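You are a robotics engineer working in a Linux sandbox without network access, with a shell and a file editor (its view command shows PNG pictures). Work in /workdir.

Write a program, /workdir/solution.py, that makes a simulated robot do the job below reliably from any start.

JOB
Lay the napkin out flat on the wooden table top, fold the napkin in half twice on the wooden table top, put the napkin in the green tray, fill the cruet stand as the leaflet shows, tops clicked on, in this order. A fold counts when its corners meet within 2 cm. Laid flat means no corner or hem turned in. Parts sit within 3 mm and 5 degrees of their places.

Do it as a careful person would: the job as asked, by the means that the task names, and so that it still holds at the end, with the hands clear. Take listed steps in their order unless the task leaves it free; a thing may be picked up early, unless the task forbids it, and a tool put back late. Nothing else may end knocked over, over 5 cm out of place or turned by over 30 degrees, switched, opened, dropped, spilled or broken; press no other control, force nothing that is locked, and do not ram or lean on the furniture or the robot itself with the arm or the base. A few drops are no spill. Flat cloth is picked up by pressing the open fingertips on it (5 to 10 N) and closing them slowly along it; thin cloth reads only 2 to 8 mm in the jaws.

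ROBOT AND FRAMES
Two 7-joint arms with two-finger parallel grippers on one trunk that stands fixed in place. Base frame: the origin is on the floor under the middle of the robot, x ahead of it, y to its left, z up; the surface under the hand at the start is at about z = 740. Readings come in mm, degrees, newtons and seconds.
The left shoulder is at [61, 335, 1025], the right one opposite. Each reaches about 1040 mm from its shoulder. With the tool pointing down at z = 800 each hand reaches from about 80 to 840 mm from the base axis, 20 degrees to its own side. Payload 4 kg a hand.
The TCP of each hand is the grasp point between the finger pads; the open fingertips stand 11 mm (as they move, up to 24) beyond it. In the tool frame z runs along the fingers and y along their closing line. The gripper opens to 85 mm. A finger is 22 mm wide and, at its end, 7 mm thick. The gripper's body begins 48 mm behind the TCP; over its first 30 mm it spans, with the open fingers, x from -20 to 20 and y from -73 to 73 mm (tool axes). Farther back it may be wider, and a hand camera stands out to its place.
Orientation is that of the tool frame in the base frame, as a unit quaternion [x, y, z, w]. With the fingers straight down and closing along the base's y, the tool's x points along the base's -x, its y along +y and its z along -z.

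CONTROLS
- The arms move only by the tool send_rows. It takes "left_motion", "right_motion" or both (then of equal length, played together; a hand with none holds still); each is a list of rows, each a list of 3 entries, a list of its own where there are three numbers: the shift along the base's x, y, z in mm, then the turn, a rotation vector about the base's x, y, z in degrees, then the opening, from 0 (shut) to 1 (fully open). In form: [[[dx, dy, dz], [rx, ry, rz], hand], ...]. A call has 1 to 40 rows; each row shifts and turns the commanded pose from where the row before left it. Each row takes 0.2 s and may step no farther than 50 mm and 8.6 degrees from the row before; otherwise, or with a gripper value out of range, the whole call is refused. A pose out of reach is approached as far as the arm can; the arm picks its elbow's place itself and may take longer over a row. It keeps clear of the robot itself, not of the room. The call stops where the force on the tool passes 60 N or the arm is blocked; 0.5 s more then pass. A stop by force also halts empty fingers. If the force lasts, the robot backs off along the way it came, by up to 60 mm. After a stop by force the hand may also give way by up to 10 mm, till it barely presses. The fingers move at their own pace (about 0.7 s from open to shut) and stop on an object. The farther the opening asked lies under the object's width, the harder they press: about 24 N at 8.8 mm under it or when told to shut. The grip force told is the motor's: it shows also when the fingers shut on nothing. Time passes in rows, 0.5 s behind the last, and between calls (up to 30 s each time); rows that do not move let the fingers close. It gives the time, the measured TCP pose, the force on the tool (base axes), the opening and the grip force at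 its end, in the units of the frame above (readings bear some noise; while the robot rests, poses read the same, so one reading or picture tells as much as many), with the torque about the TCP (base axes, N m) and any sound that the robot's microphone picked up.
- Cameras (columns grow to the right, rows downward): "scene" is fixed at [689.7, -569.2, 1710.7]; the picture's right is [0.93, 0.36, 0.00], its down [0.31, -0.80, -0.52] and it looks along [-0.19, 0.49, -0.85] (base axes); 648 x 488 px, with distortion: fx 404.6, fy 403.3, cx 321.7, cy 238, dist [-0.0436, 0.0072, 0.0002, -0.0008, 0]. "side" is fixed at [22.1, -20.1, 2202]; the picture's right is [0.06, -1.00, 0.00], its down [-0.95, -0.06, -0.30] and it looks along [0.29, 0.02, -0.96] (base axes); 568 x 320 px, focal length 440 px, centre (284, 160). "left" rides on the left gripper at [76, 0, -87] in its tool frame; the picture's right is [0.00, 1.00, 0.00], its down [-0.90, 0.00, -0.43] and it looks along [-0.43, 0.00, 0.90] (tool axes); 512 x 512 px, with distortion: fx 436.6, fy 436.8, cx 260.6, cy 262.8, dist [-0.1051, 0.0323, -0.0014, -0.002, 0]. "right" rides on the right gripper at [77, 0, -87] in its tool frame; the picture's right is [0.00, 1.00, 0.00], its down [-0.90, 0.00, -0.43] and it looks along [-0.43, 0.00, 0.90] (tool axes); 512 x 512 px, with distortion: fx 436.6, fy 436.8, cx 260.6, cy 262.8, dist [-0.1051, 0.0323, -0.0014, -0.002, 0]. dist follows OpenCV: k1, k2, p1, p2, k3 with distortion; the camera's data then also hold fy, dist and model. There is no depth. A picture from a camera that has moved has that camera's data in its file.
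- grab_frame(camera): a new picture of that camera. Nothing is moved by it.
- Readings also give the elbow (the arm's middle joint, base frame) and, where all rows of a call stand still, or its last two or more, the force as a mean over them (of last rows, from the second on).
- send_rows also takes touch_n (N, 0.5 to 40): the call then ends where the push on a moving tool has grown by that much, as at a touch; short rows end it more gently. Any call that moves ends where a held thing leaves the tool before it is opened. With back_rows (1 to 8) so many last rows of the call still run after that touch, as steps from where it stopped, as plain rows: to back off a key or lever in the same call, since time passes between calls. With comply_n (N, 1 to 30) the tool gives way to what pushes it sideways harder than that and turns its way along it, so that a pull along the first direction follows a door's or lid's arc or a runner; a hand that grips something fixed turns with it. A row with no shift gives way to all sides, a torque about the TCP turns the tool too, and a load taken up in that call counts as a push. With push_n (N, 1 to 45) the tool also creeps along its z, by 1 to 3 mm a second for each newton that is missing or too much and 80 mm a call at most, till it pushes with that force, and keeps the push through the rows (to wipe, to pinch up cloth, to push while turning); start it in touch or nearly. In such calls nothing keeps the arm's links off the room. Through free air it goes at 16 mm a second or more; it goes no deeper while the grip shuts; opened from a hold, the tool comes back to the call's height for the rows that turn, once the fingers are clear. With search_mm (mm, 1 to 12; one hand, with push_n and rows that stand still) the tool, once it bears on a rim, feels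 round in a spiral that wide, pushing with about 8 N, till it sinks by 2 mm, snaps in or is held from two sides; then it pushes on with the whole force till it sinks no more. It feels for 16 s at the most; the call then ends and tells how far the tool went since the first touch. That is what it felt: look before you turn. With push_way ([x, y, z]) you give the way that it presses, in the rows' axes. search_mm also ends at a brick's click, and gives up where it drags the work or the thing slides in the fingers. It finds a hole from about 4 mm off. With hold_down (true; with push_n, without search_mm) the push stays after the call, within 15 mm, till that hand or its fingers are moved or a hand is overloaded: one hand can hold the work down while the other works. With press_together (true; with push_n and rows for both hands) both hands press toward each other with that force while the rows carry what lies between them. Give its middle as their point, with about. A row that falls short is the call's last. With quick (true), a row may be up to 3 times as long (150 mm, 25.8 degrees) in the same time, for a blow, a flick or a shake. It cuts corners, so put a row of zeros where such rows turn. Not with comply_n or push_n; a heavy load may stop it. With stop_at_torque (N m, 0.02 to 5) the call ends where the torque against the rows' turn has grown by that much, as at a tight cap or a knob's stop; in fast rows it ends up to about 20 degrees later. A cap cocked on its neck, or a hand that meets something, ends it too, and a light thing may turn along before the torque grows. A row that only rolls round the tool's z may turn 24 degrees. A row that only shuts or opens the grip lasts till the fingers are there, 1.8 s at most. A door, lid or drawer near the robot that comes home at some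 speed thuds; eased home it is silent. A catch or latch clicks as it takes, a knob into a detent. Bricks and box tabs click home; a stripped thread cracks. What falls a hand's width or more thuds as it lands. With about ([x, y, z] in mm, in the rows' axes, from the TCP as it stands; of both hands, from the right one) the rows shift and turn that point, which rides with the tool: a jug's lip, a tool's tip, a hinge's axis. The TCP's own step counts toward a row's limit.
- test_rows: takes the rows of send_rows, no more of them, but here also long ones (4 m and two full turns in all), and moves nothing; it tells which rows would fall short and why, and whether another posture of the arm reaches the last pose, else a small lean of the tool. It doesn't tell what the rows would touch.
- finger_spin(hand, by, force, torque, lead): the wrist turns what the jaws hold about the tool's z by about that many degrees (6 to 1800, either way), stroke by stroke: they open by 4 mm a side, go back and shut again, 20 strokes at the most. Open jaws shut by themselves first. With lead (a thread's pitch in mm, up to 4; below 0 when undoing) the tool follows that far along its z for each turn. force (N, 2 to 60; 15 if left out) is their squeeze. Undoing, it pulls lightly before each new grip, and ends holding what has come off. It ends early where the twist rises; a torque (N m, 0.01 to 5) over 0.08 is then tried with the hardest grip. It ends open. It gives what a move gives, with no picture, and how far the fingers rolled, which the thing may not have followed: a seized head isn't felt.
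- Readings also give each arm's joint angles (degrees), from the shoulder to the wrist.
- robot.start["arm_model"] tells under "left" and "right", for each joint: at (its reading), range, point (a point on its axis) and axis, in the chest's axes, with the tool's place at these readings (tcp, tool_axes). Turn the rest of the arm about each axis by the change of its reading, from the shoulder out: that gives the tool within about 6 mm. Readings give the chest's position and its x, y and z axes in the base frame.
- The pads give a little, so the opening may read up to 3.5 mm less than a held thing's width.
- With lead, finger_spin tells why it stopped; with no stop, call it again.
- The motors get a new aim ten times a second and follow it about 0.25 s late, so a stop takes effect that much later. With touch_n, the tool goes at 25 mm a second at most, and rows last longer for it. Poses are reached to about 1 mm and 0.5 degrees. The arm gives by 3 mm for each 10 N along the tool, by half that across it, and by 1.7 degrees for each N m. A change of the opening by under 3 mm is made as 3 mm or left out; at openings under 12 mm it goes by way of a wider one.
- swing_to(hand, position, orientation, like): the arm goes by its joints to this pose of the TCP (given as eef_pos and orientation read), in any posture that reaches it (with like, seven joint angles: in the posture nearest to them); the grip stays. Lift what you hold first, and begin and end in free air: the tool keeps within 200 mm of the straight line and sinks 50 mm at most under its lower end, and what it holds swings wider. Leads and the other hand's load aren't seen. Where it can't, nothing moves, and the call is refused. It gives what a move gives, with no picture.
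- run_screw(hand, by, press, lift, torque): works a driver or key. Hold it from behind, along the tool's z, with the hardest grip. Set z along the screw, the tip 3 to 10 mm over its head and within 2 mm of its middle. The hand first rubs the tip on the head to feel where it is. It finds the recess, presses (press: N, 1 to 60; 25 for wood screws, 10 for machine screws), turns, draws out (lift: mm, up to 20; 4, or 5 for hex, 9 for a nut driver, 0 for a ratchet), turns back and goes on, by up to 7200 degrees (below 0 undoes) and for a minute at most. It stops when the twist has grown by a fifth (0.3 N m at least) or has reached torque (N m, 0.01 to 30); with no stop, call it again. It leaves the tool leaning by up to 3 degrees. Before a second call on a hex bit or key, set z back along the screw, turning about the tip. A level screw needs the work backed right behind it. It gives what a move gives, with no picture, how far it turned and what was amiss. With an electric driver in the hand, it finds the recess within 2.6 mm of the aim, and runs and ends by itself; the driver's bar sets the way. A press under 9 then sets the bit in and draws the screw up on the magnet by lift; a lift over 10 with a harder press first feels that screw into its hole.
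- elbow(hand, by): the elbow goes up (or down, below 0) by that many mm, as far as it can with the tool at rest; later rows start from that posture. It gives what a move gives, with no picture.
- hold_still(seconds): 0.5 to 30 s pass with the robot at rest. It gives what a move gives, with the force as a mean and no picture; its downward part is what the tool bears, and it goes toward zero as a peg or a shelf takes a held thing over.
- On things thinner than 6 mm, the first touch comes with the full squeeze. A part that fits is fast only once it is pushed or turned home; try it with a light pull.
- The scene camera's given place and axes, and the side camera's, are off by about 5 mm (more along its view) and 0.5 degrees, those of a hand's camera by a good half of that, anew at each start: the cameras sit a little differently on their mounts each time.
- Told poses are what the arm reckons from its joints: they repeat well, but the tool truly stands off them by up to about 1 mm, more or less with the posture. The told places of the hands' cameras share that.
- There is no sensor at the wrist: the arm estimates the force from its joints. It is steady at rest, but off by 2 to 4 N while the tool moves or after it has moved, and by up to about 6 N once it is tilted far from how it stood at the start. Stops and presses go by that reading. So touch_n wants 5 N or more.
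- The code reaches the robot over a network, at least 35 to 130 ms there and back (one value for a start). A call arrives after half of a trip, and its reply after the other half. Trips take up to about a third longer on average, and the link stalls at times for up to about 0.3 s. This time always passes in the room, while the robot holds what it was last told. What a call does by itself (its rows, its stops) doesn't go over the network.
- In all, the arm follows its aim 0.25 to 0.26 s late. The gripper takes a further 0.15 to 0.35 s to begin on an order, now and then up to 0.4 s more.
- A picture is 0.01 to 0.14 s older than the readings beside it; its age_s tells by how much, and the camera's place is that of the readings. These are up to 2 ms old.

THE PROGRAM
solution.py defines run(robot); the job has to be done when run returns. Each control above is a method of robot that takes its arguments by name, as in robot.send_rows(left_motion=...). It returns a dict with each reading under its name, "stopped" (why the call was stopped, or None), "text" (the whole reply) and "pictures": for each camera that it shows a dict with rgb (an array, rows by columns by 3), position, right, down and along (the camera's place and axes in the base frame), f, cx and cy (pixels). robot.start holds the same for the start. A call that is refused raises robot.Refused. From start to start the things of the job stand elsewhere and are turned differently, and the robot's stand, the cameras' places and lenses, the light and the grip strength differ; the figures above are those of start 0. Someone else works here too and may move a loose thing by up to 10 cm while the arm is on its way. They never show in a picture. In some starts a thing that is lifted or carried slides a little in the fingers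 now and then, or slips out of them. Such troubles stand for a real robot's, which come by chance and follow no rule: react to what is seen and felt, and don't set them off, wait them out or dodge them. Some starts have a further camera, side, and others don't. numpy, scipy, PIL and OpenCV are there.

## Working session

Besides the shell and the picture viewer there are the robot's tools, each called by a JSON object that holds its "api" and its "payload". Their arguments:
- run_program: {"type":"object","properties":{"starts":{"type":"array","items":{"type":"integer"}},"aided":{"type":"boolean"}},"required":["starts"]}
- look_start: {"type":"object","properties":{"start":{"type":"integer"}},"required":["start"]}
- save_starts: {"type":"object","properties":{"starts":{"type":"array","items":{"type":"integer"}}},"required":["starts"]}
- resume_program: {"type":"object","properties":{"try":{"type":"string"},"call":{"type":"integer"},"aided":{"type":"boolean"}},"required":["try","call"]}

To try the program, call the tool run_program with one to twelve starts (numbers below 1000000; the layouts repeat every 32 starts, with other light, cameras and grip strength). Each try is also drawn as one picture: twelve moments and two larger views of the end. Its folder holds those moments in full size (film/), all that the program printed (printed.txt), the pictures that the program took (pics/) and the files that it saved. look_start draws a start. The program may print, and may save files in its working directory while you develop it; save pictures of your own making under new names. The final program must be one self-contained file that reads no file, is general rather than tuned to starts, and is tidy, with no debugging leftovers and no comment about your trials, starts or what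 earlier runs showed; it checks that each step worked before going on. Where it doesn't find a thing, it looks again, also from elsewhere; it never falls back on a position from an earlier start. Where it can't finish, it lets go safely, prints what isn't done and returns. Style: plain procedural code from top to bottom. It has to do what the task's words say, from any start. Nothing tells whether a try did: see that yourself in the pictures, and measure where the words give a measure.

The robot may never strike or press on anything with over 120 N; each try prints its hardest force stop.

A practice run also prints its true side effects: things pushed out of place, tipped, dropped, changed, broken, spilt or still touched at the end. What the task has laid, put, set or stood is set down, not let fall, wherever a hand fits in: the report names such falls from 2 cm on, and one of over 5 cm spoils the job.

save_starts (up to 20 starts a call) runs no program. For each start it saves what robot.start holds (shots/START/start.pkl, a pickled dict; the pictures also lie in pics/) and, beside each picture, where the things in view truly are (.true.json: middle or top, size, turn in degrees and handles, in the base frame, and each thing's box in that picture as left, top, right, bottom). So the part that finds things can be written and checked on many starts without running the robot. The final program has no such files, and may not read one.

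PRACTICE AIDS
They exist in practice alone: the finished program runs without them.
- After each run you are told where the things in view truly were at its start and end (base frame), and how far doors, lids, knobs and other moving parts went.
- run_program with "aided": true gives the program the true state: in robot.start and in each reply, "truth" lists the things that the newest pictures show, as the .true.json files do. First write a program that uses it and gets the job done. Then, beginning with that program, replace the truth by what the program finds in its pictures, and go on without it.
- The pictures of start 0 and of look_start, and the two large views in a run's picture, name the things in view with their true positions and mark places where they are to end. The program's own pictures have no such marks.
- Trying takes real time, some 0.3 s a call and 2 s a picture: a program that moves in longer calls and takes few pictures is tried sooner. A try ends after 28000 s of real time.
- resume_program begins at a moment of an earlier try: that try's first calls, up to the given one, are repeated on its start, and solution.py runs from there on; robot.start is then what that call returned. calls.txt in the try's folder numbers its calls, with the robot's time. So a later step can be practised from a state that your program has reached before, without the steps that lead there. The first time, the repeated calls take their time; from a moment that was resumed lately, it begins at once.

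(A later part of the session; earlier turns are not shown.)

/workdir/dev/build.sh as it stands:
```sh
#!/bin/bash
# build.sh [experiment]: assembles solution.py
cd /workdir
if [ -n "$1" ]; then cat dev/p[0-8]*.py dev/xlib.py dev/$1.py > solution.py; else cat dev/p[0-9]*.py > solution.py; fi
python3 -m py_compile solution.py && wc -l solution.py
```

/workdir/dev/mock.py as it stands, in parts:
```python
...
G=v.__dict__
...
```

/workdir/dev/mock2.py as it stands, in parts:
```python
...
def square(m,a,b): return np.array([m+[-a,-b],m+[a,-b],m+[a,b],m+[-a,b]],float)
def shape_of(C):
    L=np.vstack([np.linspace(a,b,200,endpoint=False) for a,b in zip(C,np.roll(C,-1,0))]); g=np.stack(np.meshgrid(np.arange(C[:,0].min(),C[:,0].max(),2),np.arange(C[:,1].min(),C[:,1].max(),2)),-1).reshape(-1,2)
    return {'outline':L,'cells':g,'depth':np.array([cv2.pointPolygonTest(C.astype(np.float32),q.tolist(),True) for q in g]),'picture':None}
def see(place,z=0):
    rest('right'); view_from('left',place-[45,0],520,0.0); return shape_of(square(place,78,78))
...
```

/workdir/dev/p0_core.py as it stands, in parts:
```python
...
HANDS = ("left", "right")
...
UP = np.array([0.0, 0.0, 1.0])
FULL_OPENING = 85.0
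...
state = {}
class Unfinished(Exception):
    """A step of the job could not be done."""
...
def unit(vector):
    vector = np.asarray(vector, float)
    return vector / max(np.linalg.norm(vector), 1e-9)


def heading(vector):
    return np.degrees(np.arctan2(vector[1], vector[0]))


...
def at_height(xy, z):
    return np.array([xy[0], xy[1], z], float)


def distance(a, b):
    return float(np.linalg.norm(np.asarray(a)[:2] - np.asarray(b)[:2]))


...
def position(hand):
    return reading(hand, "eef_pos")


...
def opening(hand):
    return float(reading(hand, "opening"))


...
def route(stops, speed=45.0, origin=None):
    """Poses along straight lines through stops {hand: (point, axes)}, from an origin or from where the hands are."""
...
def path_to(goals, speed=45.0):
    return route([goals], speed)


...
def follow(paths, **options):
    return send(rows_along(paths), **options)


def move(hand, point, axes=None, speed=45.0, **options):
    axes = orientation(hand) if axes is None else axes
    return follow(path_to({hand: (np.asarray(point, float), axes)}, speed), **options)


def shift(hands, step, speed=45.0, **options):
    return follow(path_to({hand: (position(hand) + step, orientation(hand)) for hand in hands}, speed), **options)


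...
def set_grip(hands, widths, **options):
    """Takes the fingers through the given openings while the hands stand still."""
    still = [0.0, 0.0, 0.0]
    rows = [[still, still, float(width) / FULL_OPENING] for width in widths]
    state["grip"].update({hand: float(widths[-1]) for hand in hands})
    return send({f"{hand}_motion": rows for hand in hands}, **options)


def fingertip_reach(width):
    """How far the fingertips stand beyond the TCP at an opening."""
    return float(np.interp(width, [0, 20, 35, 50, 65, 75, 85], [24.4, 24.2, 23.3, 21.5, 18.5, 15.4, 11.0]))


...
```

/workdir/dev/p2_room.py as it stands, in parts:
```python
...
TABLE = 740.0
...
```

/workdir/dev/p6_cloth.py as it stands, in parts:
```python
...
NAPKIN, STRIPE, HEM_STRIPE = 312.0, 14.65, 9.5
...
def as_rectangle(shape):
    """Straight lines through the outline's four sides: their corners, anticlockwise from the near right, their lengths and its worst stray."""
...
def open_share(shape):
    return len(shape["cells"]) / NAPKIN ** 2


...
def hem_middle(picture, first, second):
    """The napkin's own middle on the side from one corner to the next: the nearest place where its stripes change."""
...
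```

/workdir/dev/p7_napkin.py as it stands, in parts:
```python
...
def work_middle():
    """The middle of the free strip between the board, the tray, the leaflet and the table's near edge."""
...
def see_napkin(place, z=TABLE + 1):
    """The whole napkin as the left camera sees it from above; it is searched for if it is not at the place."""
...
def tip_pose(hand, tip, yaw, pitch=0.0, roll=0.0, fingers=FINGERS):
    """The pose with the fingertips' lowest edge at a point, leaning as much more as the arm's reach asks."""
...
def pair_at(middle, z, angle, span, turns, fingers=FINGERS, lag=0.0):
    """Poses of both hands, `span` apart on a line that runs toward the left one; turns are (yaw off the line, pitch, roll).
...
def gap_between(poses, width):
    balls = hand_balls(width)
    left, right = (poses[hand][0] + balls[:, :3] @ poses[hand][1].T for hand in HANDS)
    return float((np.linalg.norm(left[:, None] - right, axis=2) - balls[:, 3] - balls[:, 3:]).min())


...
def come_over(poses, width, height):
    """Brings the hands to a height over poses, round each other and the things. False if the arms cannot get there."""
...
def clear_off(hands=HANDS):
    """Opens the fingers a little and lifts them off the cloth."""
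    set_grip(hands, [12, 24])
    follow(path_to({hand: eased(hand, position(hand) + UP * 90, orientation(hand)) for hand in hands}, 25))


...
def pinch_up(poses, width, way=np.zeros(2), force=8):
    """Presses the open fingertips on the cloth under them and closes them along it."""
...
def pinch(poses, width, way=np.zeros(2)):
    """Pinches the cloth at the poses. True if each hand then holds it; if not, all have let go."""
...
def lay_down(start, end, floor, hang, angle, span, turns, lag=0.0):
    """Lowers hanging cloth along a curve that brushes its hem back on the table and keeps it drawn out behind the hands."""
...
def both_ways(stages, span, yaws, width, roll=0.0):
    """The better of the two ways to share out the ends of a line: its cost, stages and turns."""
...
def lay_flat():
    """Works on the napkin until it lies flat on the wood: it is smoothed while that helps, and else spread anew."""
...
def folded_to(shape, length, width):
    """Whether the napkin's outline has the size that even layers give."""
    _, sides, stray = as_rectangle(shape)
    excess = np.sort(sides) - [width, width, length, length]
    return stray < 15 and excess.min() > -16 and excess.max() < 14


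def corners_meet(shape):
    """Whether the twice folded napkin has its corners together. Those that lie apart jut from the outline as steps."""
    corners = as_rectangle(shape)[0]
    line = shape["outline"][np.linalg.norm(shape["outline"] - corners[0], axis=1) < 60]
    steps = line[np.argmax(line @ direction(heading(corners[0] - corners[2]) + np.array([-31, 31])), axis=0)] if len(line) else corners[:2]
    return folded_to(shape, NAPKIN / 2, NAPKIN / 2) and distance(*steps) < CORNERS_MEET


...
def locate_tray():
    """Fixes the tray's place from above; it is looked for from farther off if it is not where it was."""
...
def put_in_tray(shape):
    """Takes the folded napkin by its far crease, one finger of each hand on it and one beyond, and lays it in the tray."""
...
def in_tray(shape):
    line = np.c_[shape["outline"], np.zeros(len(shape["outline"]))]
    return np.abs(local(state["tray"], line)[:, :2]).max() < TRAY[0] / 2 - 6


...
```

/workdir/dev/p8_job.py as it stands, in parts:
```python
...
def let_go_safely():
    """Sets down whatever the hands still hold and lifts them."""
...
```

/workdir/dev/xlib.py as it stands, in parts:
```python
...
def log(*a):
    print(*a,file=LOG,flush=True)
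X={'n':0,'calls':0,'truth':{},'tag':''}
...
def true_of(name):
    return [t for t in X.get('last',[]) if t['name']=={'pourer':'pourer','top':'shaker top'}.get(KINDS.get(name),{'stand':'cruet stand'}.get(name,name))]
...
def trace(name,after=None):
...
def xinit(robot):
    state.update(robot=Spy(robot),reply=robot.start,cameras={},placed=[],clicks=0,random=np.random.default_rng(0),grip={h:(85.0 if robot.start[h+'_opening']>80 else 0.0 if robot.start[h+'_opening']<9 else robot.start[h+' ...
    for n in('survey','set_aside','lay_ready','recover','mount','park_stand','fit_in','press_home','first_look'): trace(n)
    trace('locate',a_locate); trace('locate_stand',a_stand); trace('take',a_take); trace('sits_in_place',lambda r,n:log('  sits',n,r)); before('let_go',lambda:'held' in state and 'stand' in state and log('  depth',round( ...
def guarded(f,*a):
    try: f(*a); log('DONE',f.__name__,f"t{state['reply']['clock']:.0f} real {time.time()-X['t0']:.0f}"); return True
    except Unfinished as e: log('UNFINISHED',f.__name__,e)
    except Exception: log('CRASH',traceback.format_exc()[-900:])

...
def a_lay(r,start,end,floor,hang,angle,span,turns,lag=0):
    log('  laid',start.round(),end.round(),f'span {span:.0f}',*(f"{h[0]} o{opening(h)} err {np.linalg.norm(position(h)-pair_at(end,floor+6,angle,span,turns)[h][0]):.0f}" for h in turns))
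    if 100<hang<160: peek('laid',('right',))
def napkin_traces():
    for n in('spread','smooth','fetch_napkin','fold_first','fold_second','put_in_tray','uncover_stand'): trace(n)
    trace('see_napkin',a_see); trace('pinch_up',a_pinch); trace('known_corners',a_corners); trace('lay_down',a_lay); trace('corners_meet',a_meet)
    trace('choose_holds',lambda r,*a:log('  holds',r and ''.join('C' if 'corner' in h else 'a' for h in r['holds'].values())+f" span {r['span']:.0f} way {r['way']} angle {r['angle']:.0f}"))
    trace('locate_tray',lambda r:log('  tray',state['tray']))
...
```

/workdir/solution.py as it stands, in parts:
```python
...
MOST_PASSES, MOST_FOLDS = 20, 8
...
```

```bash
cd /workdir; cat dev/p2_room.py; cat dev/x7.sh; cat dev/x7base.py
```

```text
# ---------------------------------------------------------------- keeping clear

TABLE = 740.0
TABLE_SIZE, TABLE_MIDDLE = np.array([800.0, 1280.0]), np.array([160.0, 140.0])
BOARD = np.array([340.0, 230.0, 8.0])
STAND = np.array([132.0, 132.0, 26.0])
TRAY = np.array([220.0, 220.0, 22.0])
LEAFLET_WIDTH, LEAFLET_HEIGHT, LEAFLET_DEPTH, LEAFLET_LEAN = 420.0, 265.0, 193.0, 34.0
WELL_SPACING, WELL_RADIUS = 68.0, 23.25
OUT_OF_REACH = "out of reach"

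# Each kind of part as cylinders (radius, from, to) along its axis, and where the fingertips take it.
SHAPES = {"cruet": [(22.5, 0, 72), (16.0, 72, 84), (9.3, 84, 108)], "shaker": [(22.5, 0, 72)],
          "pourer": [(13.0, 0, 16), (4.5, 16, 26), (2.4, 26, 40)], "top": [(22.5, 0, 16)]}
MIDDLE = {"cruet": 44.0, "shaker": 36.0, "pourer": 7.0, "top": 16.0}
KINDS = {"oil cruet": "cruet", "vinegar cruet": "cruet", "cheese shaker": "shaker", "chili shaker": "shaker",
         "first pourer": "pourer", "second pourer": "pourer", "first top": "top", "second top": "top"}


def radius_of(name):
    return SHAPES[KINDS[name]][0][0]


def height_of(name):
    return SHAPES[KINDS[name]][-1][2]


def middle_of(name):
    return state[name]["foot"] + state[name]["axis"] * MIDDLE[KINDS[name]]


def local(thing, points):
    """Points in the level frame of a thing with a foot and a yaw."""
    return (np.asarray(points, float) - thing["foot"]) @ turn([0.0, 0.0, thing["yaw"]])


def box_distance(offsets, half_sizes):
    excess = np.abs(offsets) - half_sizes
    return np.linalg.norm(np.maximum(excess, 0), axis=-1) + np.minimum(excess.max(-1), 0)


def board_distance(xy):
    """How far points lie outside the serving board; below zero on it."""
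    points = np.concatenate([xy, np.zeros_like(xy[..., :1])], -1)
    return box_distance(local(state["board"], points)[..., :2], BOARD[:2] / 2)


def floor_at(xy):
    return TABLE + BOARD[2] * (board_distance(np.asarray(xy, float)[..., :2]) < 0)


def room_at(points, ignore=()):
    """The distance from each point to the nearest thing on the table, or to the walls at its far and right edges."""
    leaflet = local(state["leaflet"], points)
    face = leaflet @ [-np.cos(np.radians(LEAFLET_LEAN)), 0.0, np.sin(np.radians(LEAFLET_LEAN))]
    block = box_distance(leaflet - [LEAFLET_DEPTH / 2, 0, 0], [LEAFLET_DEPTH / 2, LEAFLET_WIDTH / 2, LEAFLET_HEIGHT])
    from_middle = (points[..., :2] - state["board"]["foot"][:2] - TABLE_MIDDLE) * [1, -1]
    room = np.minimum(np.maximum(face, block), (TABLE_SIZE / 2 - from_middle).min(-1))
    for name, size in (("tray", TRAY), ("stand", STAND)):
        if name in state and name not in ignore:
            room = np.minimum(room, box_distance(local(state[name], points), size * [0.5, 0.5, 1.0]))
    for name, kind in KINDS.items():
        if name in state and name not in ignore:
            offsets = points - state[name]["foot"]
            along = offsets @ state[name]["axis"]
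            across = np.linalg.norm(offsets - along[..., None] * state[name]["axis"], axis=-1)
            for radius, low, high in SHAPES[kind]:
                inside = np.stack([across, along - (low + high) / 2], -1)
                room = np.minimum(room, box_distance(inside, [radius, (high - low) / 2]))
    return room


def hand_balls(width):
    """Balls (x, y, z, radius) in the tool frame that cover the hand at an opening."""
    tip, half = fingertip_reach(width), width / 2
    finger = [(6, 3.5, 5, 5), (6, 3.5, 17, 5), (6, 5, 29, 6), (7, 12, 45, 11), (7, 18, 62, 13)]
    balls = [(a * x, b * (half + y), tip - back, radius) for x, y, back, radius in finger for a in (1, -1) for b in (1, -1)]
    balls += [(0, y, -68, 21) for y in (-40, 0, 40)]
    balls += [(0, 0, z, 45) for z in (-115, -150, -190, -230, -270, -310)]
    return np.array(balls + [(80, 0, -100, 32), (45, 0, -195, 45)], float)


def hand_room(poses, width, ignore=(), load=None):
    """The least room that the hand, and balls that it carries, have at any of the poses."""
    balls = hand_balls(width) if load is None else np.vstack([hand_balls(width), load])
    points = np.array([point + balls[:, :3] @ axes.T for point, axes in poses])
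    over_table = np.where(balls[:, 3] > 25, points[..., 2] - TABLE - BOARD[2], np.inf)
    return float((np.minimum(room_at(points, ignore), over_table) - balls[:, 3]).min())


def floor_room(point, axes, width):
    """How far the hand stays above the table and the board."""
    balls = hand_balls(width)
    centres = point + balls[:, :3] @ axes.T
    floor = TABLE + BOARD[2] * (board_distance(centres[:, :2]) < balls[:, 3] + 1)
    return float((centres[:, 2] - balls[:, 3] - floor).min())


def way_to(hand, point, axes, ignore=(), load=None):
    """Stops that lead up, across and down to a pose, no higher than it takes to clear everything."""
    start, start_axes = position(hand), orientation(hand)
    farther, nearer = (start, point) if start[0] > point[0] else (point, start)
    ways = []
    for level in np.arange(min(start[2], point[2]), 1150.0, 15.0):
        first = eased(hand, at_height(start, max(level, start[2])), start_axes)
        last = eased(hand, at_height(point, max(level, point[2])), axes)
        corner = eased(hand, np.array([nearer[0], farther[1], max(first[0][2], last[0][2])]), axes if farther is point else start_axes)
        for stops in ([last], [corner, last]):
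            crossing = route([{hand: pose} for pose in stops], 25.0, {hand: first})[hand]
            room = hand_room([first] + crossing, state["grip"][hand], ignore, load)
            if not all(wrist_in_range(hand, *pose, slack=10) for pose in crossing):
                room = min(room, 10) - 5
            ways.append((room, ([first] if level > start[2] else []) + stops + ([(point, axes)] if level > point[2] else [])))
            if room > 14:
                return ways[-1][1]
    return max(ways, key=lambda way: way[0])[1]


def travel(hand, point, axes, speed=45.0, ignore=(), load=None):
    """Takes a hand to a pose over the things in its way. Returns why it is not there, or None."""
    raise_elbow(hand)
    paths = route([{hand: pose} for pose in way_to(hand, point, axes, ignore, load)], speed)
    if not in_reach(paths):
        return OUT_OF_REACH
    return follow(paths) or (None if stands_at(hand, point, axes) else OUT_OF_REACH)


def withdraw(hand, height, speed=20.0):
    """Lifts an empty hand."""
    goal = eased(hand, position(hand) + UP * height, orientation(hand))
    if move(hand, *goal, speed=speed):
        move(hand, *goal, speed=speed)


def outside_work_area(xy):
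    """How far points lie to the right of the strip between the board and the tray, where the napkin is folded."""
    return BOARD[1] / 2 - local(state["board"], np.c_[xy, np.zeros(len(xy))])[:, 1]


def free_spots(near, radius, ignore=(), clear_of_work=None):
    """Level places with room for a thing and for the hand that takes it again, the nearest to a point first."""
    board = state["board"]["foot"]
    grid = np.stack(np.meshgrid(board[0] + np.arange(-200, 300, 8.0), board[1] + np.arange(-460, 460, 8.0)), -1).reshape(-1, 2)
    table = box_distance(grid - board[:2] - TABLE_MIDDLE, TABLE_SIZE / 2) < -radius - 25
    reach = np.linalg.norm(grid - SHOULDER["right"][:2], axis=1)
    level = (board_distance(grid) > radius + 4) | (board_distance(grid) < -min(radius, 50) - 4)
    grid = grid[level & table & (reach > 280 + radius) & (reach < 630 - radius)]
    if clear_of_work is not None:
        grid = grid[outside_work_area(grid) > clear_of_work]
    points = np.c_[grid, floor_at(grid)]
    crowding = np.maximum(max(radius + 25, 68) - room_at(points + 10 * UP, ignore), 0)
    return points[np.argsort(np.linalg.norm(grid - near[:2], axis=1) + crowding ** 2 / 3)]
#!/bin/bash
# x7.sh 'python body of job()'
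cd /workdir; (cat dev/x7base.py; echo "def job():"; echo "$1" | sed 's/^/    /') > dev/x7.py; dev/build.sh x7
def own():
    return np.array(true_of('napkin')[0]['own_corners'])
def xpinch(poses,widths,ways,press,force,rows):
    hands=list(poses)
    come_over(poses,max(widths.values()),50)
    state['grip'].update(widths)
    follow(path_to({h:(p+UP*6,a) for h,(p,a) in poses.items()},8),touch_n=12)
    z=[0.,0.,0.]
    send({h+'_motion':[[z,z,widths[h]/85]]*7 for h in hands},push_n=press)
    send({h+'_motion':[[[*(ways[h]*widths[h]/2/rows).tolist(),0.],z,float(w)/85] for w in np.linspace(widths[h],0,rows+1)[1:]] for h in hands},push_n=force)
    state['grip'].update({h:0. for h in hands})
    shift(hands,UP*12,10)
    log('  xpinch',*(f"{h[0]} yaw {yaw_and_lean(p[1])[0]:.0f} lean {np.linalg.norm(yaw_and_lean(p[1])[1]):.0f} o{opening(h)}" for h,p in poses.items()))
def xfold2(shape,insets=(22,22),widths=(50,50),press=8,force=7,rows=5,end=125,yaws=None,ways=None):
    c=measure(shape)[0]; middle=np.array([work_middle()[0],c.mean(0)[1]])
    L,R=hem_middle(shape['picture'],c[2],c[3]),hem_middle(shape['picture'],c[0],c[1]); u=unit(L-R)
    log('  mids',L,c[2:4].mean(0),R,c[:2].mean(0))
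    L,R=L-u*insets[0],R+u*insets[1]; mid,span,angle=(L+R)/2,distance(L,R),heading(u)
    start,end=middle-[145,0],middle+[end,0]
    _,turns=plan_pair([(mid,TABLE,angle),(start,TABLE+165,90),(end,TABLE,90)],span,yaws or dict.fromkeys(HANDS,(0,180)),max(widths))
    xpinch(pair_at(mid,TABLE,angle,span,turns),dict(zip(HANDS,widths)),ways or dict.fromkeys(HANDS,np.zeros(2)),press,force,rows)
    peek('pinch',('right',))
    follow(route([pair_at(mid+unit(start-end)*30,TABLE+170,angle,span,turns)],20))
    span*=1.02
    follow(route([pair_at(start,TABLE+165,90,span,turns)],25))
    lay_down(start,end,TABLE,135,90,span,turns)
    clear_off()
    s=see_napkin(middle+[45,0]); log('  own',(own()-[0,0,740]).astype(int).tolist()); return s
def run(robot):
    resumed(robot,(425,-425,0),(331,219,0),(660,-259,-3)); guarded(job)
    print(''.join(l for l in open('log.txt') if not l.startswith('    c')))
def xtent(shape,insets=(14,24),widths=(38,36),lift=80,press=6,force=5,end=125,pitch=(12,12)):
    c=measure(shape)[0]; middle=np.array([work_middle()[0],c.mean(0)[1]])
    L,R=hem_middle(shape['picture'],c[2],c[3]),hem_middle(shape['picture'],c[0],c[1]); u=unit(L-R); whole=distance(L,R)-insets[0]
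    L,R0,R=L-u*insets[0],R,R+u*insets[1]; span,angle=distance(L,R),heading(u)
    turns={'left':(0,-pitch[0],0),'right':(180,-pitch[1],0)}
    pose=lambda h,p,z:pair_at(p,z,angle,0,turns)[h]
    xpinch({'left':pose('left',L,TABLE)},{'left':widths[0]},{'left':np.zeros(2)},8,7,5); peek('p1',('left',))
    L2=R0+u*np.sqrt(whole**2-(lift+10)**2)
    follow(route([{'left':pose('left',L2,TABLE+lift)}],15)); peek('tent',('left',))
    P=pose('right',R,TABLE); log('  gap',gap_between({'left':(position('left'),orientation('left')),'right':P},40),gap_between({'left':(position('left'),orientation('left')),'right':(P[0]+UP*50,P[1])},40))
    state['grip']['right']=widths[1]; O=(P[0]+UP*50-at_height(u,0)*40,P[1])
    follow(route([{'right':(O[0]+UP*60,O[1])},{'right':O}],42)); peek('over',('right',))
    follow(route([{'right':(P[0]+UP*30,P[1])}],15))
    follow(path_to({'right':(P[0]+UP*6,P[1])},8),touch_n=12); set_grip(['right'],[widths[1]]*5,push_n=press)
    slide_fingers({'right':np.zeros(2)},np.linspace(widths[1],0,6)[1:],force); shift(['right'],UP*12,10); peek('p2',('right',))
    start,end=middle-[145,0],middle+[end,0]; mid=(L+R)/2
    follow(route([pair_at(mid-u*10,TABLE+lift+10,angle,span-3,turns),pair_at(mid+unit(start-end)*30,TABLE+170,angle,span,turns)],20))
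    span*=1.02
    follow(route([pair_at(start,TABLE+165,90,span,turns)],25))
    lay_down(start,end,TABLE,135,90,span,turns)
    clear_off()
    s=see_napkin(middle+[45,0]); log('  own',(own()-[0,0,740]).astype(int).tolist()); return s
def lay_down_peek(start,end,floor,hang,angle,span,turns):
    shares=np.linspace(0,1,int(distance(start,end)/13)); peek('hang',('left','right'))
    for part in np.array_split(shares,4):
        follow(route([pair_at(start+(end-start)*s,floor+6+hang*(1-s**1.6),angle,span,turns) for s in part])); peek('lay',('right',))
    peek('laid',('left',))
def xhover(shape,insets=(13,14),widths=(38,54),lift=85,hover=4,end=125,pitch=(8,22,8),deeper=8,rows=6,regrip=0,press=0,off=0,drag=0,dragn=4):
    c=measure(shape)[0]; middle=np.array([work_middle()[0],c.mean(0)[1]])
    L,R=hem_middle(shape['picture'],c[2],c[3]),hem_middle(shape['picture'],c[0],c[1]); u=unit(L-R); whole=distance(L,R)-insets[0]
    L,R0,R=L-u*insets[0],R,R+u*insets[1]; span,angle=distance(L,R),heading(u)
    turns={'left':(0,-pitch[0],0),'right':(180,-pitch[1],0)}
    pose=lambda h,p,z,w=0:pair_at(p,z,angle,0,turns,fingertip_reach(w))[h]
    xpinch({'left':pose('left',L,TABLE)},{'left':widths[0]},{'left':np.zeros(2)},8,7,5)
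    L2=R0+u*np.sqrt(whole**2-(lift+10)**2)
    follow(route([{'left':pose('left',L2,TABLE+lift)}],15)); peek('tent',('left',))
    R=R-[off,0]; P=pose('right',R,TABLE+hover,widths[1]); log('  gap',gap_between({'left':(position('left'),orientation('left')),'right':P},40))
    state['grip']['right']=widths[1]; O=(P[0]+UP*50-at_height(u,0)*40,P[1])
    follow(route([{'right':(O[0]+UP*60,O[1])},{'right':O}],42))
    follow(route([{'right':(P[0]+UP*25,P[1])},{'right':P}],12)); peek('over',('right',))
    W=np.linspace(widths[1],0,rows+1); state['grip']['right']=0.
    if press: state['grip']['right']=widths[1]; set_grip(['right'],[widths[1]]*5,push_n=press); slide_fingers({'right':np.zeros(2)},W[1:],press-1); shift(['right'],UP*12,10); peek('p2',('right',))
    else: send({'right_motion':[[(P[1][:,2]*(fingertip_reach(a)-fingertip_reach(b))).tolist(),[0.,0.,0.],float(b)/85] for a,b in zip(W,W[1:])]+[[[0.,0.,0.],[0.,0.,0.],0.]]*3}); peek('p2',('right',))
    if regrip:
        set_grip(['right'],[16]); move('right',position('right')-P[1][:,2]*regrip,speed=6); set_grip(['right'],[0]); peek('p2b',('right',))
    turns['right']=(180,-pitch[2],0)
    old=globals()['pair_at']
    def tilted(middle,z,*a,**k):
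        P=old(middle,z,*a,**k)
        d=min(deeper,max(z-TABLE-6,0)); P['right']=(P['right'][0]-[deeper-d,0,d],P['right'][1]); return P
    globals()['pair_at']=tilted
    start,end=middle-[145,0],middle+[end,0]; mid=(L+R)/2
    follow(route([pair_at(mid-u*10,TABLE+lift+10,angle,span-3,turns),pair_at(mid+unit(start-end)*30,TABLE+170,angle,span,turns)],20))
    span*=1.02
    follow(route([pair_at(start,TABLE+165,90,span,turns)],25)); peek('hang',('right',))
    lay_down(start,end,TABLE,135,90,span,turns); globals()['pair_at']=old; peek('laid',('right',))
    if drag:
        set_grip(HANDS,[0]*4,push_n=dragn); follow({h:[(position(h)+[k*drag/8,0,0],orientation(h)) for k in range(1,9)] for h in HANDS},push_n=dragn); peek('laid2',('right',))
    clear_off()
    s=see_napkin(middle+[45,0]); log('  own',(own()-[0,0,740]).astype(int).tolist()); return s
```

```bash
cd /workdir; cat dev/mock2.py | head -60; cat > dev/x8.py <<'EOF'
def own():
    return np.array(true_of('napkin')[0]['own_corners'])
def ply(tag,cams=('scene',)):
    for c in cams: X['tag']=tag+'-'+c; state['robot'].grab_frame(camera=c)
    if not true_of('napkin'): return log('  PLY',tag,'unseen')
    C=own()[X['ply']]; m=C[1]*[1,1,0]+[0,0,740]
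    log('  PLY',tag,X['file'][:4],'B',m[:2].round(),*(f"{n}{(c-m).round().astype(int).tolist()}".replace(' ','') for n,c in zip('ABCD',C)),'max',round(max(distance(a,b) for a in C for b in C)),[opening(h) for h in HANDS])
def true_margin(shape):
    c=as_rectangle(shape)[0]; u=unit(c[2:4].mean(0)-c[:2].mean(0)); A,B,C,D=np.array(shape['truth']['own_corners'])[X['ply']][:,:2]
    log('  MARGIN',shape['file'],'far',((A-B)@u).round(1),'near',((D-C)@u).round(1),'along',(A-B)[0].round(),(D-C)[0].round(),'width',distance(c[2:4].mean(0),c[:2].mean(0)).__round__())
    return ((A-B)+(D-C))@u/2
def fold_first(shape):
    middle, corners = work_middle(), as_rectangle(shape)[0]
    T=np.array(shape['truth']['own_corners']); X['ply']=[int(np.argmin(np.linalg.norm(T[:,:2]-corners[k],axis=1))) for k in (1,2,3,0)]
    far, near = (hem_middle(shape["picture"], *corners[pair]) for pair in ([1, 2], [3, 0]))
    centre, span, start, end = (far + near) / 2 - [0,X['off']], distance(far, near) - 32, middle - [0, 140], middle + [0, 125]
    stages = [(centre, TABLE, heading(far - near)), (start, TABLE + 165, 0), (end, TABLE, 0)]
    _, ((_, _, angle), (_, _, square), _), turns = both_ways(stages, span, (0, 180), 38)
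    if pinch(pair_at(centre, TABLE, angle, span, turns), 38):
        follow(route([pair_at(centre - [0, 30], TABLE + 170, angle, span, turns)], 20)); ply('hang1')
        lay_down(start, end, TABLE, 135, square, span * 1.02, turns); ply('laid1')
        clear_off()
    return see_napkin(middle)
def draw_top_layer(shape,by):
    c=as_rectangle(shape)[0]; closed,loose=c[2:4].mean(0),c[:2].mean(0); u=unit(closed-loose)
    spot=closed-u*(40 if by>0 else 110)
    pose=tip_pose('left',at_height(spot,TABLE+6),heading(u)-180,fingers=fingertip_reach(FULL_OPENING))
    if come_over({'left':pose},FULL_OPENING,25):
        move('left',*pose,speed=10)
        set_grip(['left'],[FULL_OPENING]*5,push_n=4); p=position('left')
        shift(['left'],at_height(u*by,0),3,push_n=3); log('  drew',round(by,1),position('left')-p)
        shift(['left'],UP*45,25)
    return see_napkin(c.mean(0))
def fold_second(shape):
    for _ in range(2):
        m=true_margin(shape)
        if 6.5<m<12: break
        shape=draw_top_layer(shape,9-m)
    else: true_margin(shape)
    corners = as_rectangle(shape)[0]; pitch,width,inset=X['pitch'],X['width'],3.5
    middle = np.array([work_middle()[0], corners.mean(0)[1]])
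    closed, loose = (hem_middle(shape["picture"], *corners[pair]) for pair in ([2, 3], [0, 1]))
    across, angle = unit(closed - loose), heading(closed - loose)
    left, right = closed - across * 15, loose + across * (inset+11*np.cos(np.radians(pitch)))
    centre, span, start, end = (left + right) / 2, distance(left, right), middle - [175, 0], middle + [95, 0]
    turns = {"left": (0, -8, 0), "right": (180, -pitch, 0)}
    poses=pair_at(centre,TABLE,angle,span,turns); log('  gap',round(gap_between(poses,width)),'span',round(span))
    if come_over(poses,width,50):
        follow(path_to({hand: (point - axes[:, 2] * 14, axes) for hand, (point, axes) in poses.items()}, 15)); ply('over',('right',))
        pinch_up(poses,width); ply('pinched',('right',))
        follow(route([pair_at(centre - [30, 0], TABLE + 170, angle, span, turns)], 20))
        follow(route([pair_at(start, TABLE + 170, 90, span * 1.015, turns)], 25)); ply('hang2',('right','scene'))
        lay_down(start, end, TABLE, 132, 90, span * 1.015, turns); ply('laid2',('right',))
        set_grip(HANDS, [0] * 4, push_n=4)
        shift(HANDS, np.array([45.0, 0.0, 0.0]), 6, push_n=4); ply('dragged',('right',))
        clear_off()
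    s=see_napkin(middle + [55, 0]); ply('FOLDED'); return s
def job():
    shape=fold_first(lay_flat())
    if not folded_to(shape,NAPKIN,NAPKIN/2): log('  NOT folded_to')
    shape=fold_second(shape); corners_meet(shape)
    locate_tray(); shape=put_in_tray(see_napkin(shape["cells"].mean(0))); ply('TRAY'); log('  in tray',in_tray(shape)); corners_meet(shape)
def run(robot):
    xinit(robot); napkin_traces(); globals().update(MOST_PASSES=9,MOST_FOLDS=2)
    k=int(abs(robot.start['right_eef_pos'][0])*10+abs(robot.start['left_eef_pos'][1])*10)
    X.update(off=4.5,pitch=(14,22)[k%2],width=(40,48)[k//2%2]); log('VARIANT',X['pitch'],X['width'])
    trace('nothing_turned_in',lambda r,s:log('  flat?',bool(r),round(open_share(s),3)))
    f=choose_holds
    def capped(*a):
        if state['reply']['clock']>380: raise Unfinished('time cap')
        return f(*a)
    globals()['choose_holds']=capped
    if guarded(first_look):
        for step in (clear_work_area,job): guarded(step) or let_go_safely()
EOF
sed -i "s/    if 100<hang<160: peek('laid',('right',))/    pass/" dev/xlib.py; dev/build.sh x8; cat dev/lg.py | head -20; cat dev/layout.py | head -20
```

```text
import sys
src=open('/workdir/dev/mock.py').read().split('ORIG={k')[0]; exec(src)
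np.set_printoptions(suppress=True,linewidth=200,precision=0)
class R2(Robot):
    def send_rows(s,**k):
        hs=[h for h in HANDS if h+'_motion' in k]
        for i in range(len(k[hs[0]+'_motion'])):
            for h in hs:
                d,r,o=k[h+'_motion'][i]; assert np.linalg.norm(d)<=50.01 and np.linalg.norm(r)<=8.6,(d,r)
                s.P[h]=s.P[h]+d; s.A[h]=turn(r)@s.A[h]; s.o[h]=max(o*85,2.9)
                w,q=arm_shape(h,s.P[h],s.A[h]); sw=abs(wrap(yaw_and_lean(s.A[h])[0]-bearing(h,s.P[h])))
                M=s.M; M['reach']=max(M['reach'],w); M['near']=min(M['near'],w); M['q2']=min(M['q2'],q); M['swing']=max(M['swing'],sw); rm=hand_room([(s.P[h],s.A[h])],s.o[h],s.ign); M['at']=(h[0],s.P[h].round().tolist()) if rm<M['room'] else M['at']; M['room']=min(M['room'],rm)
                if s.P[h][2]<800: M['lean']=max(M['lean'],np.linalg.norm(yaw_and_lean(s.A[h])[1]))
            s.M['gap']=min(s.M['gap'],gap_between({h:(s.P[h],s.A[h]) for h in HANDS},max(s.o.values()))); s.t+=0.2
        s.t+=0.6; return s.reply()
def stage(R,name,f,*a):
    R.ign=['tray'] if name=='tr' else []; R.M=dict(at=0,reach=0,near=999,q2=99,swing=0,room=99,gap=999,lean=0); t=R.t; t0=time.time(); f(*a); M=R.M
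    bad=[f'{k}{M[k]:.0f}' for k,b in(('reach',M['reach']>724),('near',M['near']<250),('q2',M['q2']<6),('swing',M['swing']>148),('room',M['room']<1),('gap',M['gap']<38),('lean',M['lean']>19)) if b]
    return f"{name}[{R.t-t:.0f}s {' '.join(bad)}{M['at'] if M['room']<1 else ''}{TURNS[-1] if name in('tr','f2','s0') and TURNS else ''}]"
def square(m,a,b): return np.array([m+[-a,-b],m+[a,-b],m+[a,b],m+[-a,b]],float)
def shape_of(C):
    L=np.vstack([np.linspace(a,b,200,endpoint=False) for a,b in zip(C,np.roll(C,-1,0))]); g=np.stack(np.meshgrid(np.arange(C[:,0].min(),C[:,0].max(),2),np.arange(C[:,1].min(),C[:,1].max(),2)),-1).reshape(-1,2)
    return {'outline':L,'cells':g,'depth':np.array([cv2.pointPolygonTest(C.astype(np.float32),q.tolist(),True) for q in g]),'picture':None}
def see(place,z=0):
    rest('right'); view_from('left',place-[45,0],520,0.0); return shape_of(square(place,78,78))
TURNS=[]; _pa=pinch
def _p(poses,*a):
    TURNS.append(''.join(f" {h[0]}{yaw_and_lean(p[1])[0]:.0f}/{np.linalg.norm(yaw_and_lean(p[1])[1]):.0f}" for h,p in poses.items())); return _pa(poses,*a)
G['pinch']=_p; G['hem_middle']=lambda p,a,b:(a+b)/2; G['see_napkin']=see; G['look']=lambda h:None
for n in (map(int,sys.argv[1:]) if len(sys.argv)>1 else range(32)):
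    R=R2(n); state.clear(); state.update(robot=R,reply=R.start,grip={h:85. for h in HANDS},cameras={},placed=[],clicks=0,random=np.random.default_rng(0),dropped=[])
    for k in('board','tray','leaflet'): state[k]=R.T[k]
    for h in HANDS: R.P[h]=REST[h].copy(); R.A[h]=tool_axes(0)
    state['reply']=R.reply(); m=work_middle(); out=[]; t0=time.time()
    stage(R,'',see,m); C=square(m,156,156)
    def corner(i,C): return {'point':C[i],'hems':np.array([unit(C[(i+1)%4]-C[i]),unit(C[i-1]-C[i])]),'red':[(0,1),(0,0),(1,0),(1,1)][i],'score':0.7}
    nk=np.array([t for t in truth(n) if t['name']=='napkin'][0]['own_corners'])[:,:2]
    first=[{'point':nk[2],'hems':direction(np.array([160,250])).T,'red':(1,1),'score':.6},{'point':nk[3],'hems':direction(np.array([-12,78])).T,'red':(1,0),'score':.6}]
    for tag,K in(('s0',first),('s-',[corner(3,C),corner(0,C)]),('s+',[corner(1,C),corner(2,C)])):
        G['true_corners']=lambda *a:K; out.append(stage(R,tag,lambda:((lambda p:spread(p) if p else out.append('NOHOLD'))(choose_holds(shape_of(C if tag!='s0' else square(nk.mean(0),50,50)),0)),see(m))))
    out.append(stage(R,'sm',lambda:(smooth(shape_of(square(m,148,145)),square(m,148,145)),see(m))))
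    out.append(stage(R,'f1',fold_first,shape_of(C)))
    out.append(stage(R,'f2',fold_second,shape_of(square(m+[0,60],156,78))))
    out.append(stage(R,'tr',put_in_tray,shape_of(square(m+[70,60],78,78))))
    out.append(stage(R,'fe',fetch_napkin,shape_of(square(nk.mean(0),70,70))))
    print(n,m,*out,f'{time.time()-t0:.0f}s',flush=True)
2122 solution.py
import sys,re
# lg.py FILE [from-call [to-call]] : compact log
f=sys.argv[1]; a=int(sys.argv[2]) if len(sys.argv)>2 else 0; b=int(sys.argv[3]) if len(sys.argv)>3 else 1e9; c=0
for l in open(f):
    m=re.search(r' c(\d+) ',l); c=int(m.group(1)) if m else c
    if not a<=c<=b: continue
    l=l.rstrip().replace('the force on the tool changed by as much as w','touch').replace(", 'push_way': [0, 0, -1]",'').replace('the right tool went since the first touch','went').replace("'",'').replace('it sank and bears again, or is held from two','sank').replace('right hand would fall short','short').replace('another posture of the arm reaches','other posture')
    l=re.sub(r'\s+',' ',l).replace('[ ','[').replace('. ',' ').replace('.]',']')
    print(l[:190])
import sys; sys.path.insert(0,'dev')
from truth import *; import cv2
from mont import mont
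sc=0.3
def px(p): return (int((600-p[1])*sc),int((1200-p[0])*sc))
def rect(im,c,sz,yaw,col,fill=False):
    a=np.radians(yaw); u=np.array([np.cos(a),np.sin(a)]); v=np.array([-u[1],u[0]])
    P=np.array([px(np.array(c[:2])+i*u*sz[0]/2+j*v*sz[1]/2) for i,j in((1,1),(1,-1),(-1,-1),(-1,1))])
    (cv2.fillPoly(im,[P],col) if fill else cv2.polylines(im,[P],True,col))
ims=[]
for s in range(32):
    im=np.full((int(1100*sc),int(1500*sc),3),30,np.uint8)
    T=truth(s)
    for t in sorted(T,key=lambda t:-t.get('size',[0])[0]):
        n=t['name']
        if n=='wooden table top': rect(im,t['top'],t['size'],t['yaw'],(60,100,150),True)
        elif n=='napkin': cv2.polylines(im,[np.array([px(c) for c in t['corners']])],True,(0,0,255))
        elif n=='napkin tray': pass
        elif 'size' in t:
            col={'green tray':(0,160,0),'white serving board':(220,220,220),'cruet leaflet':(255,200,200),'cruet stand':(20,40,80)}.get(n,(0,255,255))
```

```bash
cd /workdir; python3 - <<'EOF'
s=open('dev/mock2.py').read()
hook="""
import os
if os.environ.get('XP'):
    src=open('/workdir/dev/'+os.environ['XP']).read()
    for name in ('draw_top_layer','fold_second'):
        i=src.index('def '+name); j=src.index('\\ndef ',i+5); exec(src[i:j],G)
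    G.update(ply=lambda *a:0,log=lambda *a:0,X={'pitch':14,'width':48},true_margin=lambda s,c=[0]:(c.__setitem__(0,c[0]+1),(9,2)[c[0]%2])[1])
    G['see_napkin']=lambda p,z=0:(see(p),shape_of(square(p,156,78)))[1]
"""
if 'XP' not in s: s=s.replace("for n in (map(int",hook+"for n in (map(int",1)
open('dev/mock2.py','w').write(s)
EOF
XP=x8.py python3 dev/mock2.py 0 4 9 17 26 2>&1 | cut -c1-420
```

```text
0 [470.  15.] s0[35s gap32 l-20/0 r-96/0] s-[31s ] s+[32s ] sm[50s ] f1[26s ] f2[42s  l90/8] tr[29s lean20 l90/20 r90/20] fe[22s ] 1s
4 [458.  18.] s0[36s gap8 l-20/0 r-100/0] s-[31s ] s+[32s ] sm[50s ] f1[26s ] f2[42s  l90/8] tr[29s lean25 l90/25 r90/14] fe[22s ] 1s
9 [422. -25.] s0[33s  l-20/0 r-99/0] s-[31s q26] s+[30s ] sm[53s ] f1[26s ] f2[42s  l90/8] tr[30s lean25 l90/25 r90/14] fe[21s ] 1s
17 [ 438. -131.] s0[34s gap24 l-20/0 r-102/0] s-[30s ] s+[31s ] sm[52s ] f1[31s ] f2[42s  l90/8] tr[29s lean25 l90/25 r90/14] fe[21s ] 1s
26 [446. -65.] NOHOLD s0[2s  l0/0] s-[31s ] s+[31s ] sm[53s ] f1[26s ] f2[42s  l90/8] tr[30s lean25 l90/25 r90/14] fe[22s ] 1s
```

```bash
cd /workdir; grep -n "XP" dev/mock2.py | cut -c1-100; grep -n "^G\b\|G=" dev/mock.py | cut -c1-200; head -8 dev/mock.py | cut -c1-200
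```

```text
32:if os.environ.get('XP'):
33:    src=open('/workdir/dev/'+os.environ['XP']).read()
3:G=v.__dict__
70:ORIG={k:G[k] for k in('set_aside','lay_ready','recover')}
import v,sys,traceback,pickle
from v import *
G=v.__dict__
class Robot:
    class Refused(Exception): pass
    def __init__(s,n):
        s.start=pickle.load(open(f'/workdir/shots/{n}/start.pkl','rb')); s.t=0; s.bad=[]
        s.P={h:np.array(s.start[h+'_eef_pos']) for h in HANDS}; s.A={h:Rotation.from_quat(s.start[h+'_orientation']).as_matrix() for h in HANDS}; s.o={h:85. for h in HANDS}; s.held=None
```

```bash
cd /workdir; sed -i "s/exec(src\[i:j\],G)$/exec(src[i:j],G); globals()[name]=G[name]/" dev/mock2.py; XP=x8.py python3 dev/mock2.py 0 4 9 17 26 2>&1 | sed 's/.*f1/f1/' | cut -c1-420
```

```text
f1[26s ] f2[44s  l-0/0 r-0/0] tr[29s lean20 l90/20 r90/20] fe[22s ] 1s
f1[26s ] f2[44s  l-0/0 r-0/0] tr[29s lean25 l90/25 r90/14] fe[22s ] 1s
f1[26s ] f2[44s  l-0/0 r-0/0] tr[30s lean25 l90/25 r90/14] fe[21s ] 1s
f1[31s ] f2[44s swing149 l180/0 r-0/0] tr[29s lean25 l90/25 r90/14] fe[21s ] 1s
f1[26s ] f2[44s  l-0/0 r-0/0] tr[30s lean25 l90/25 r90/14] fe[22s ] 1s
```

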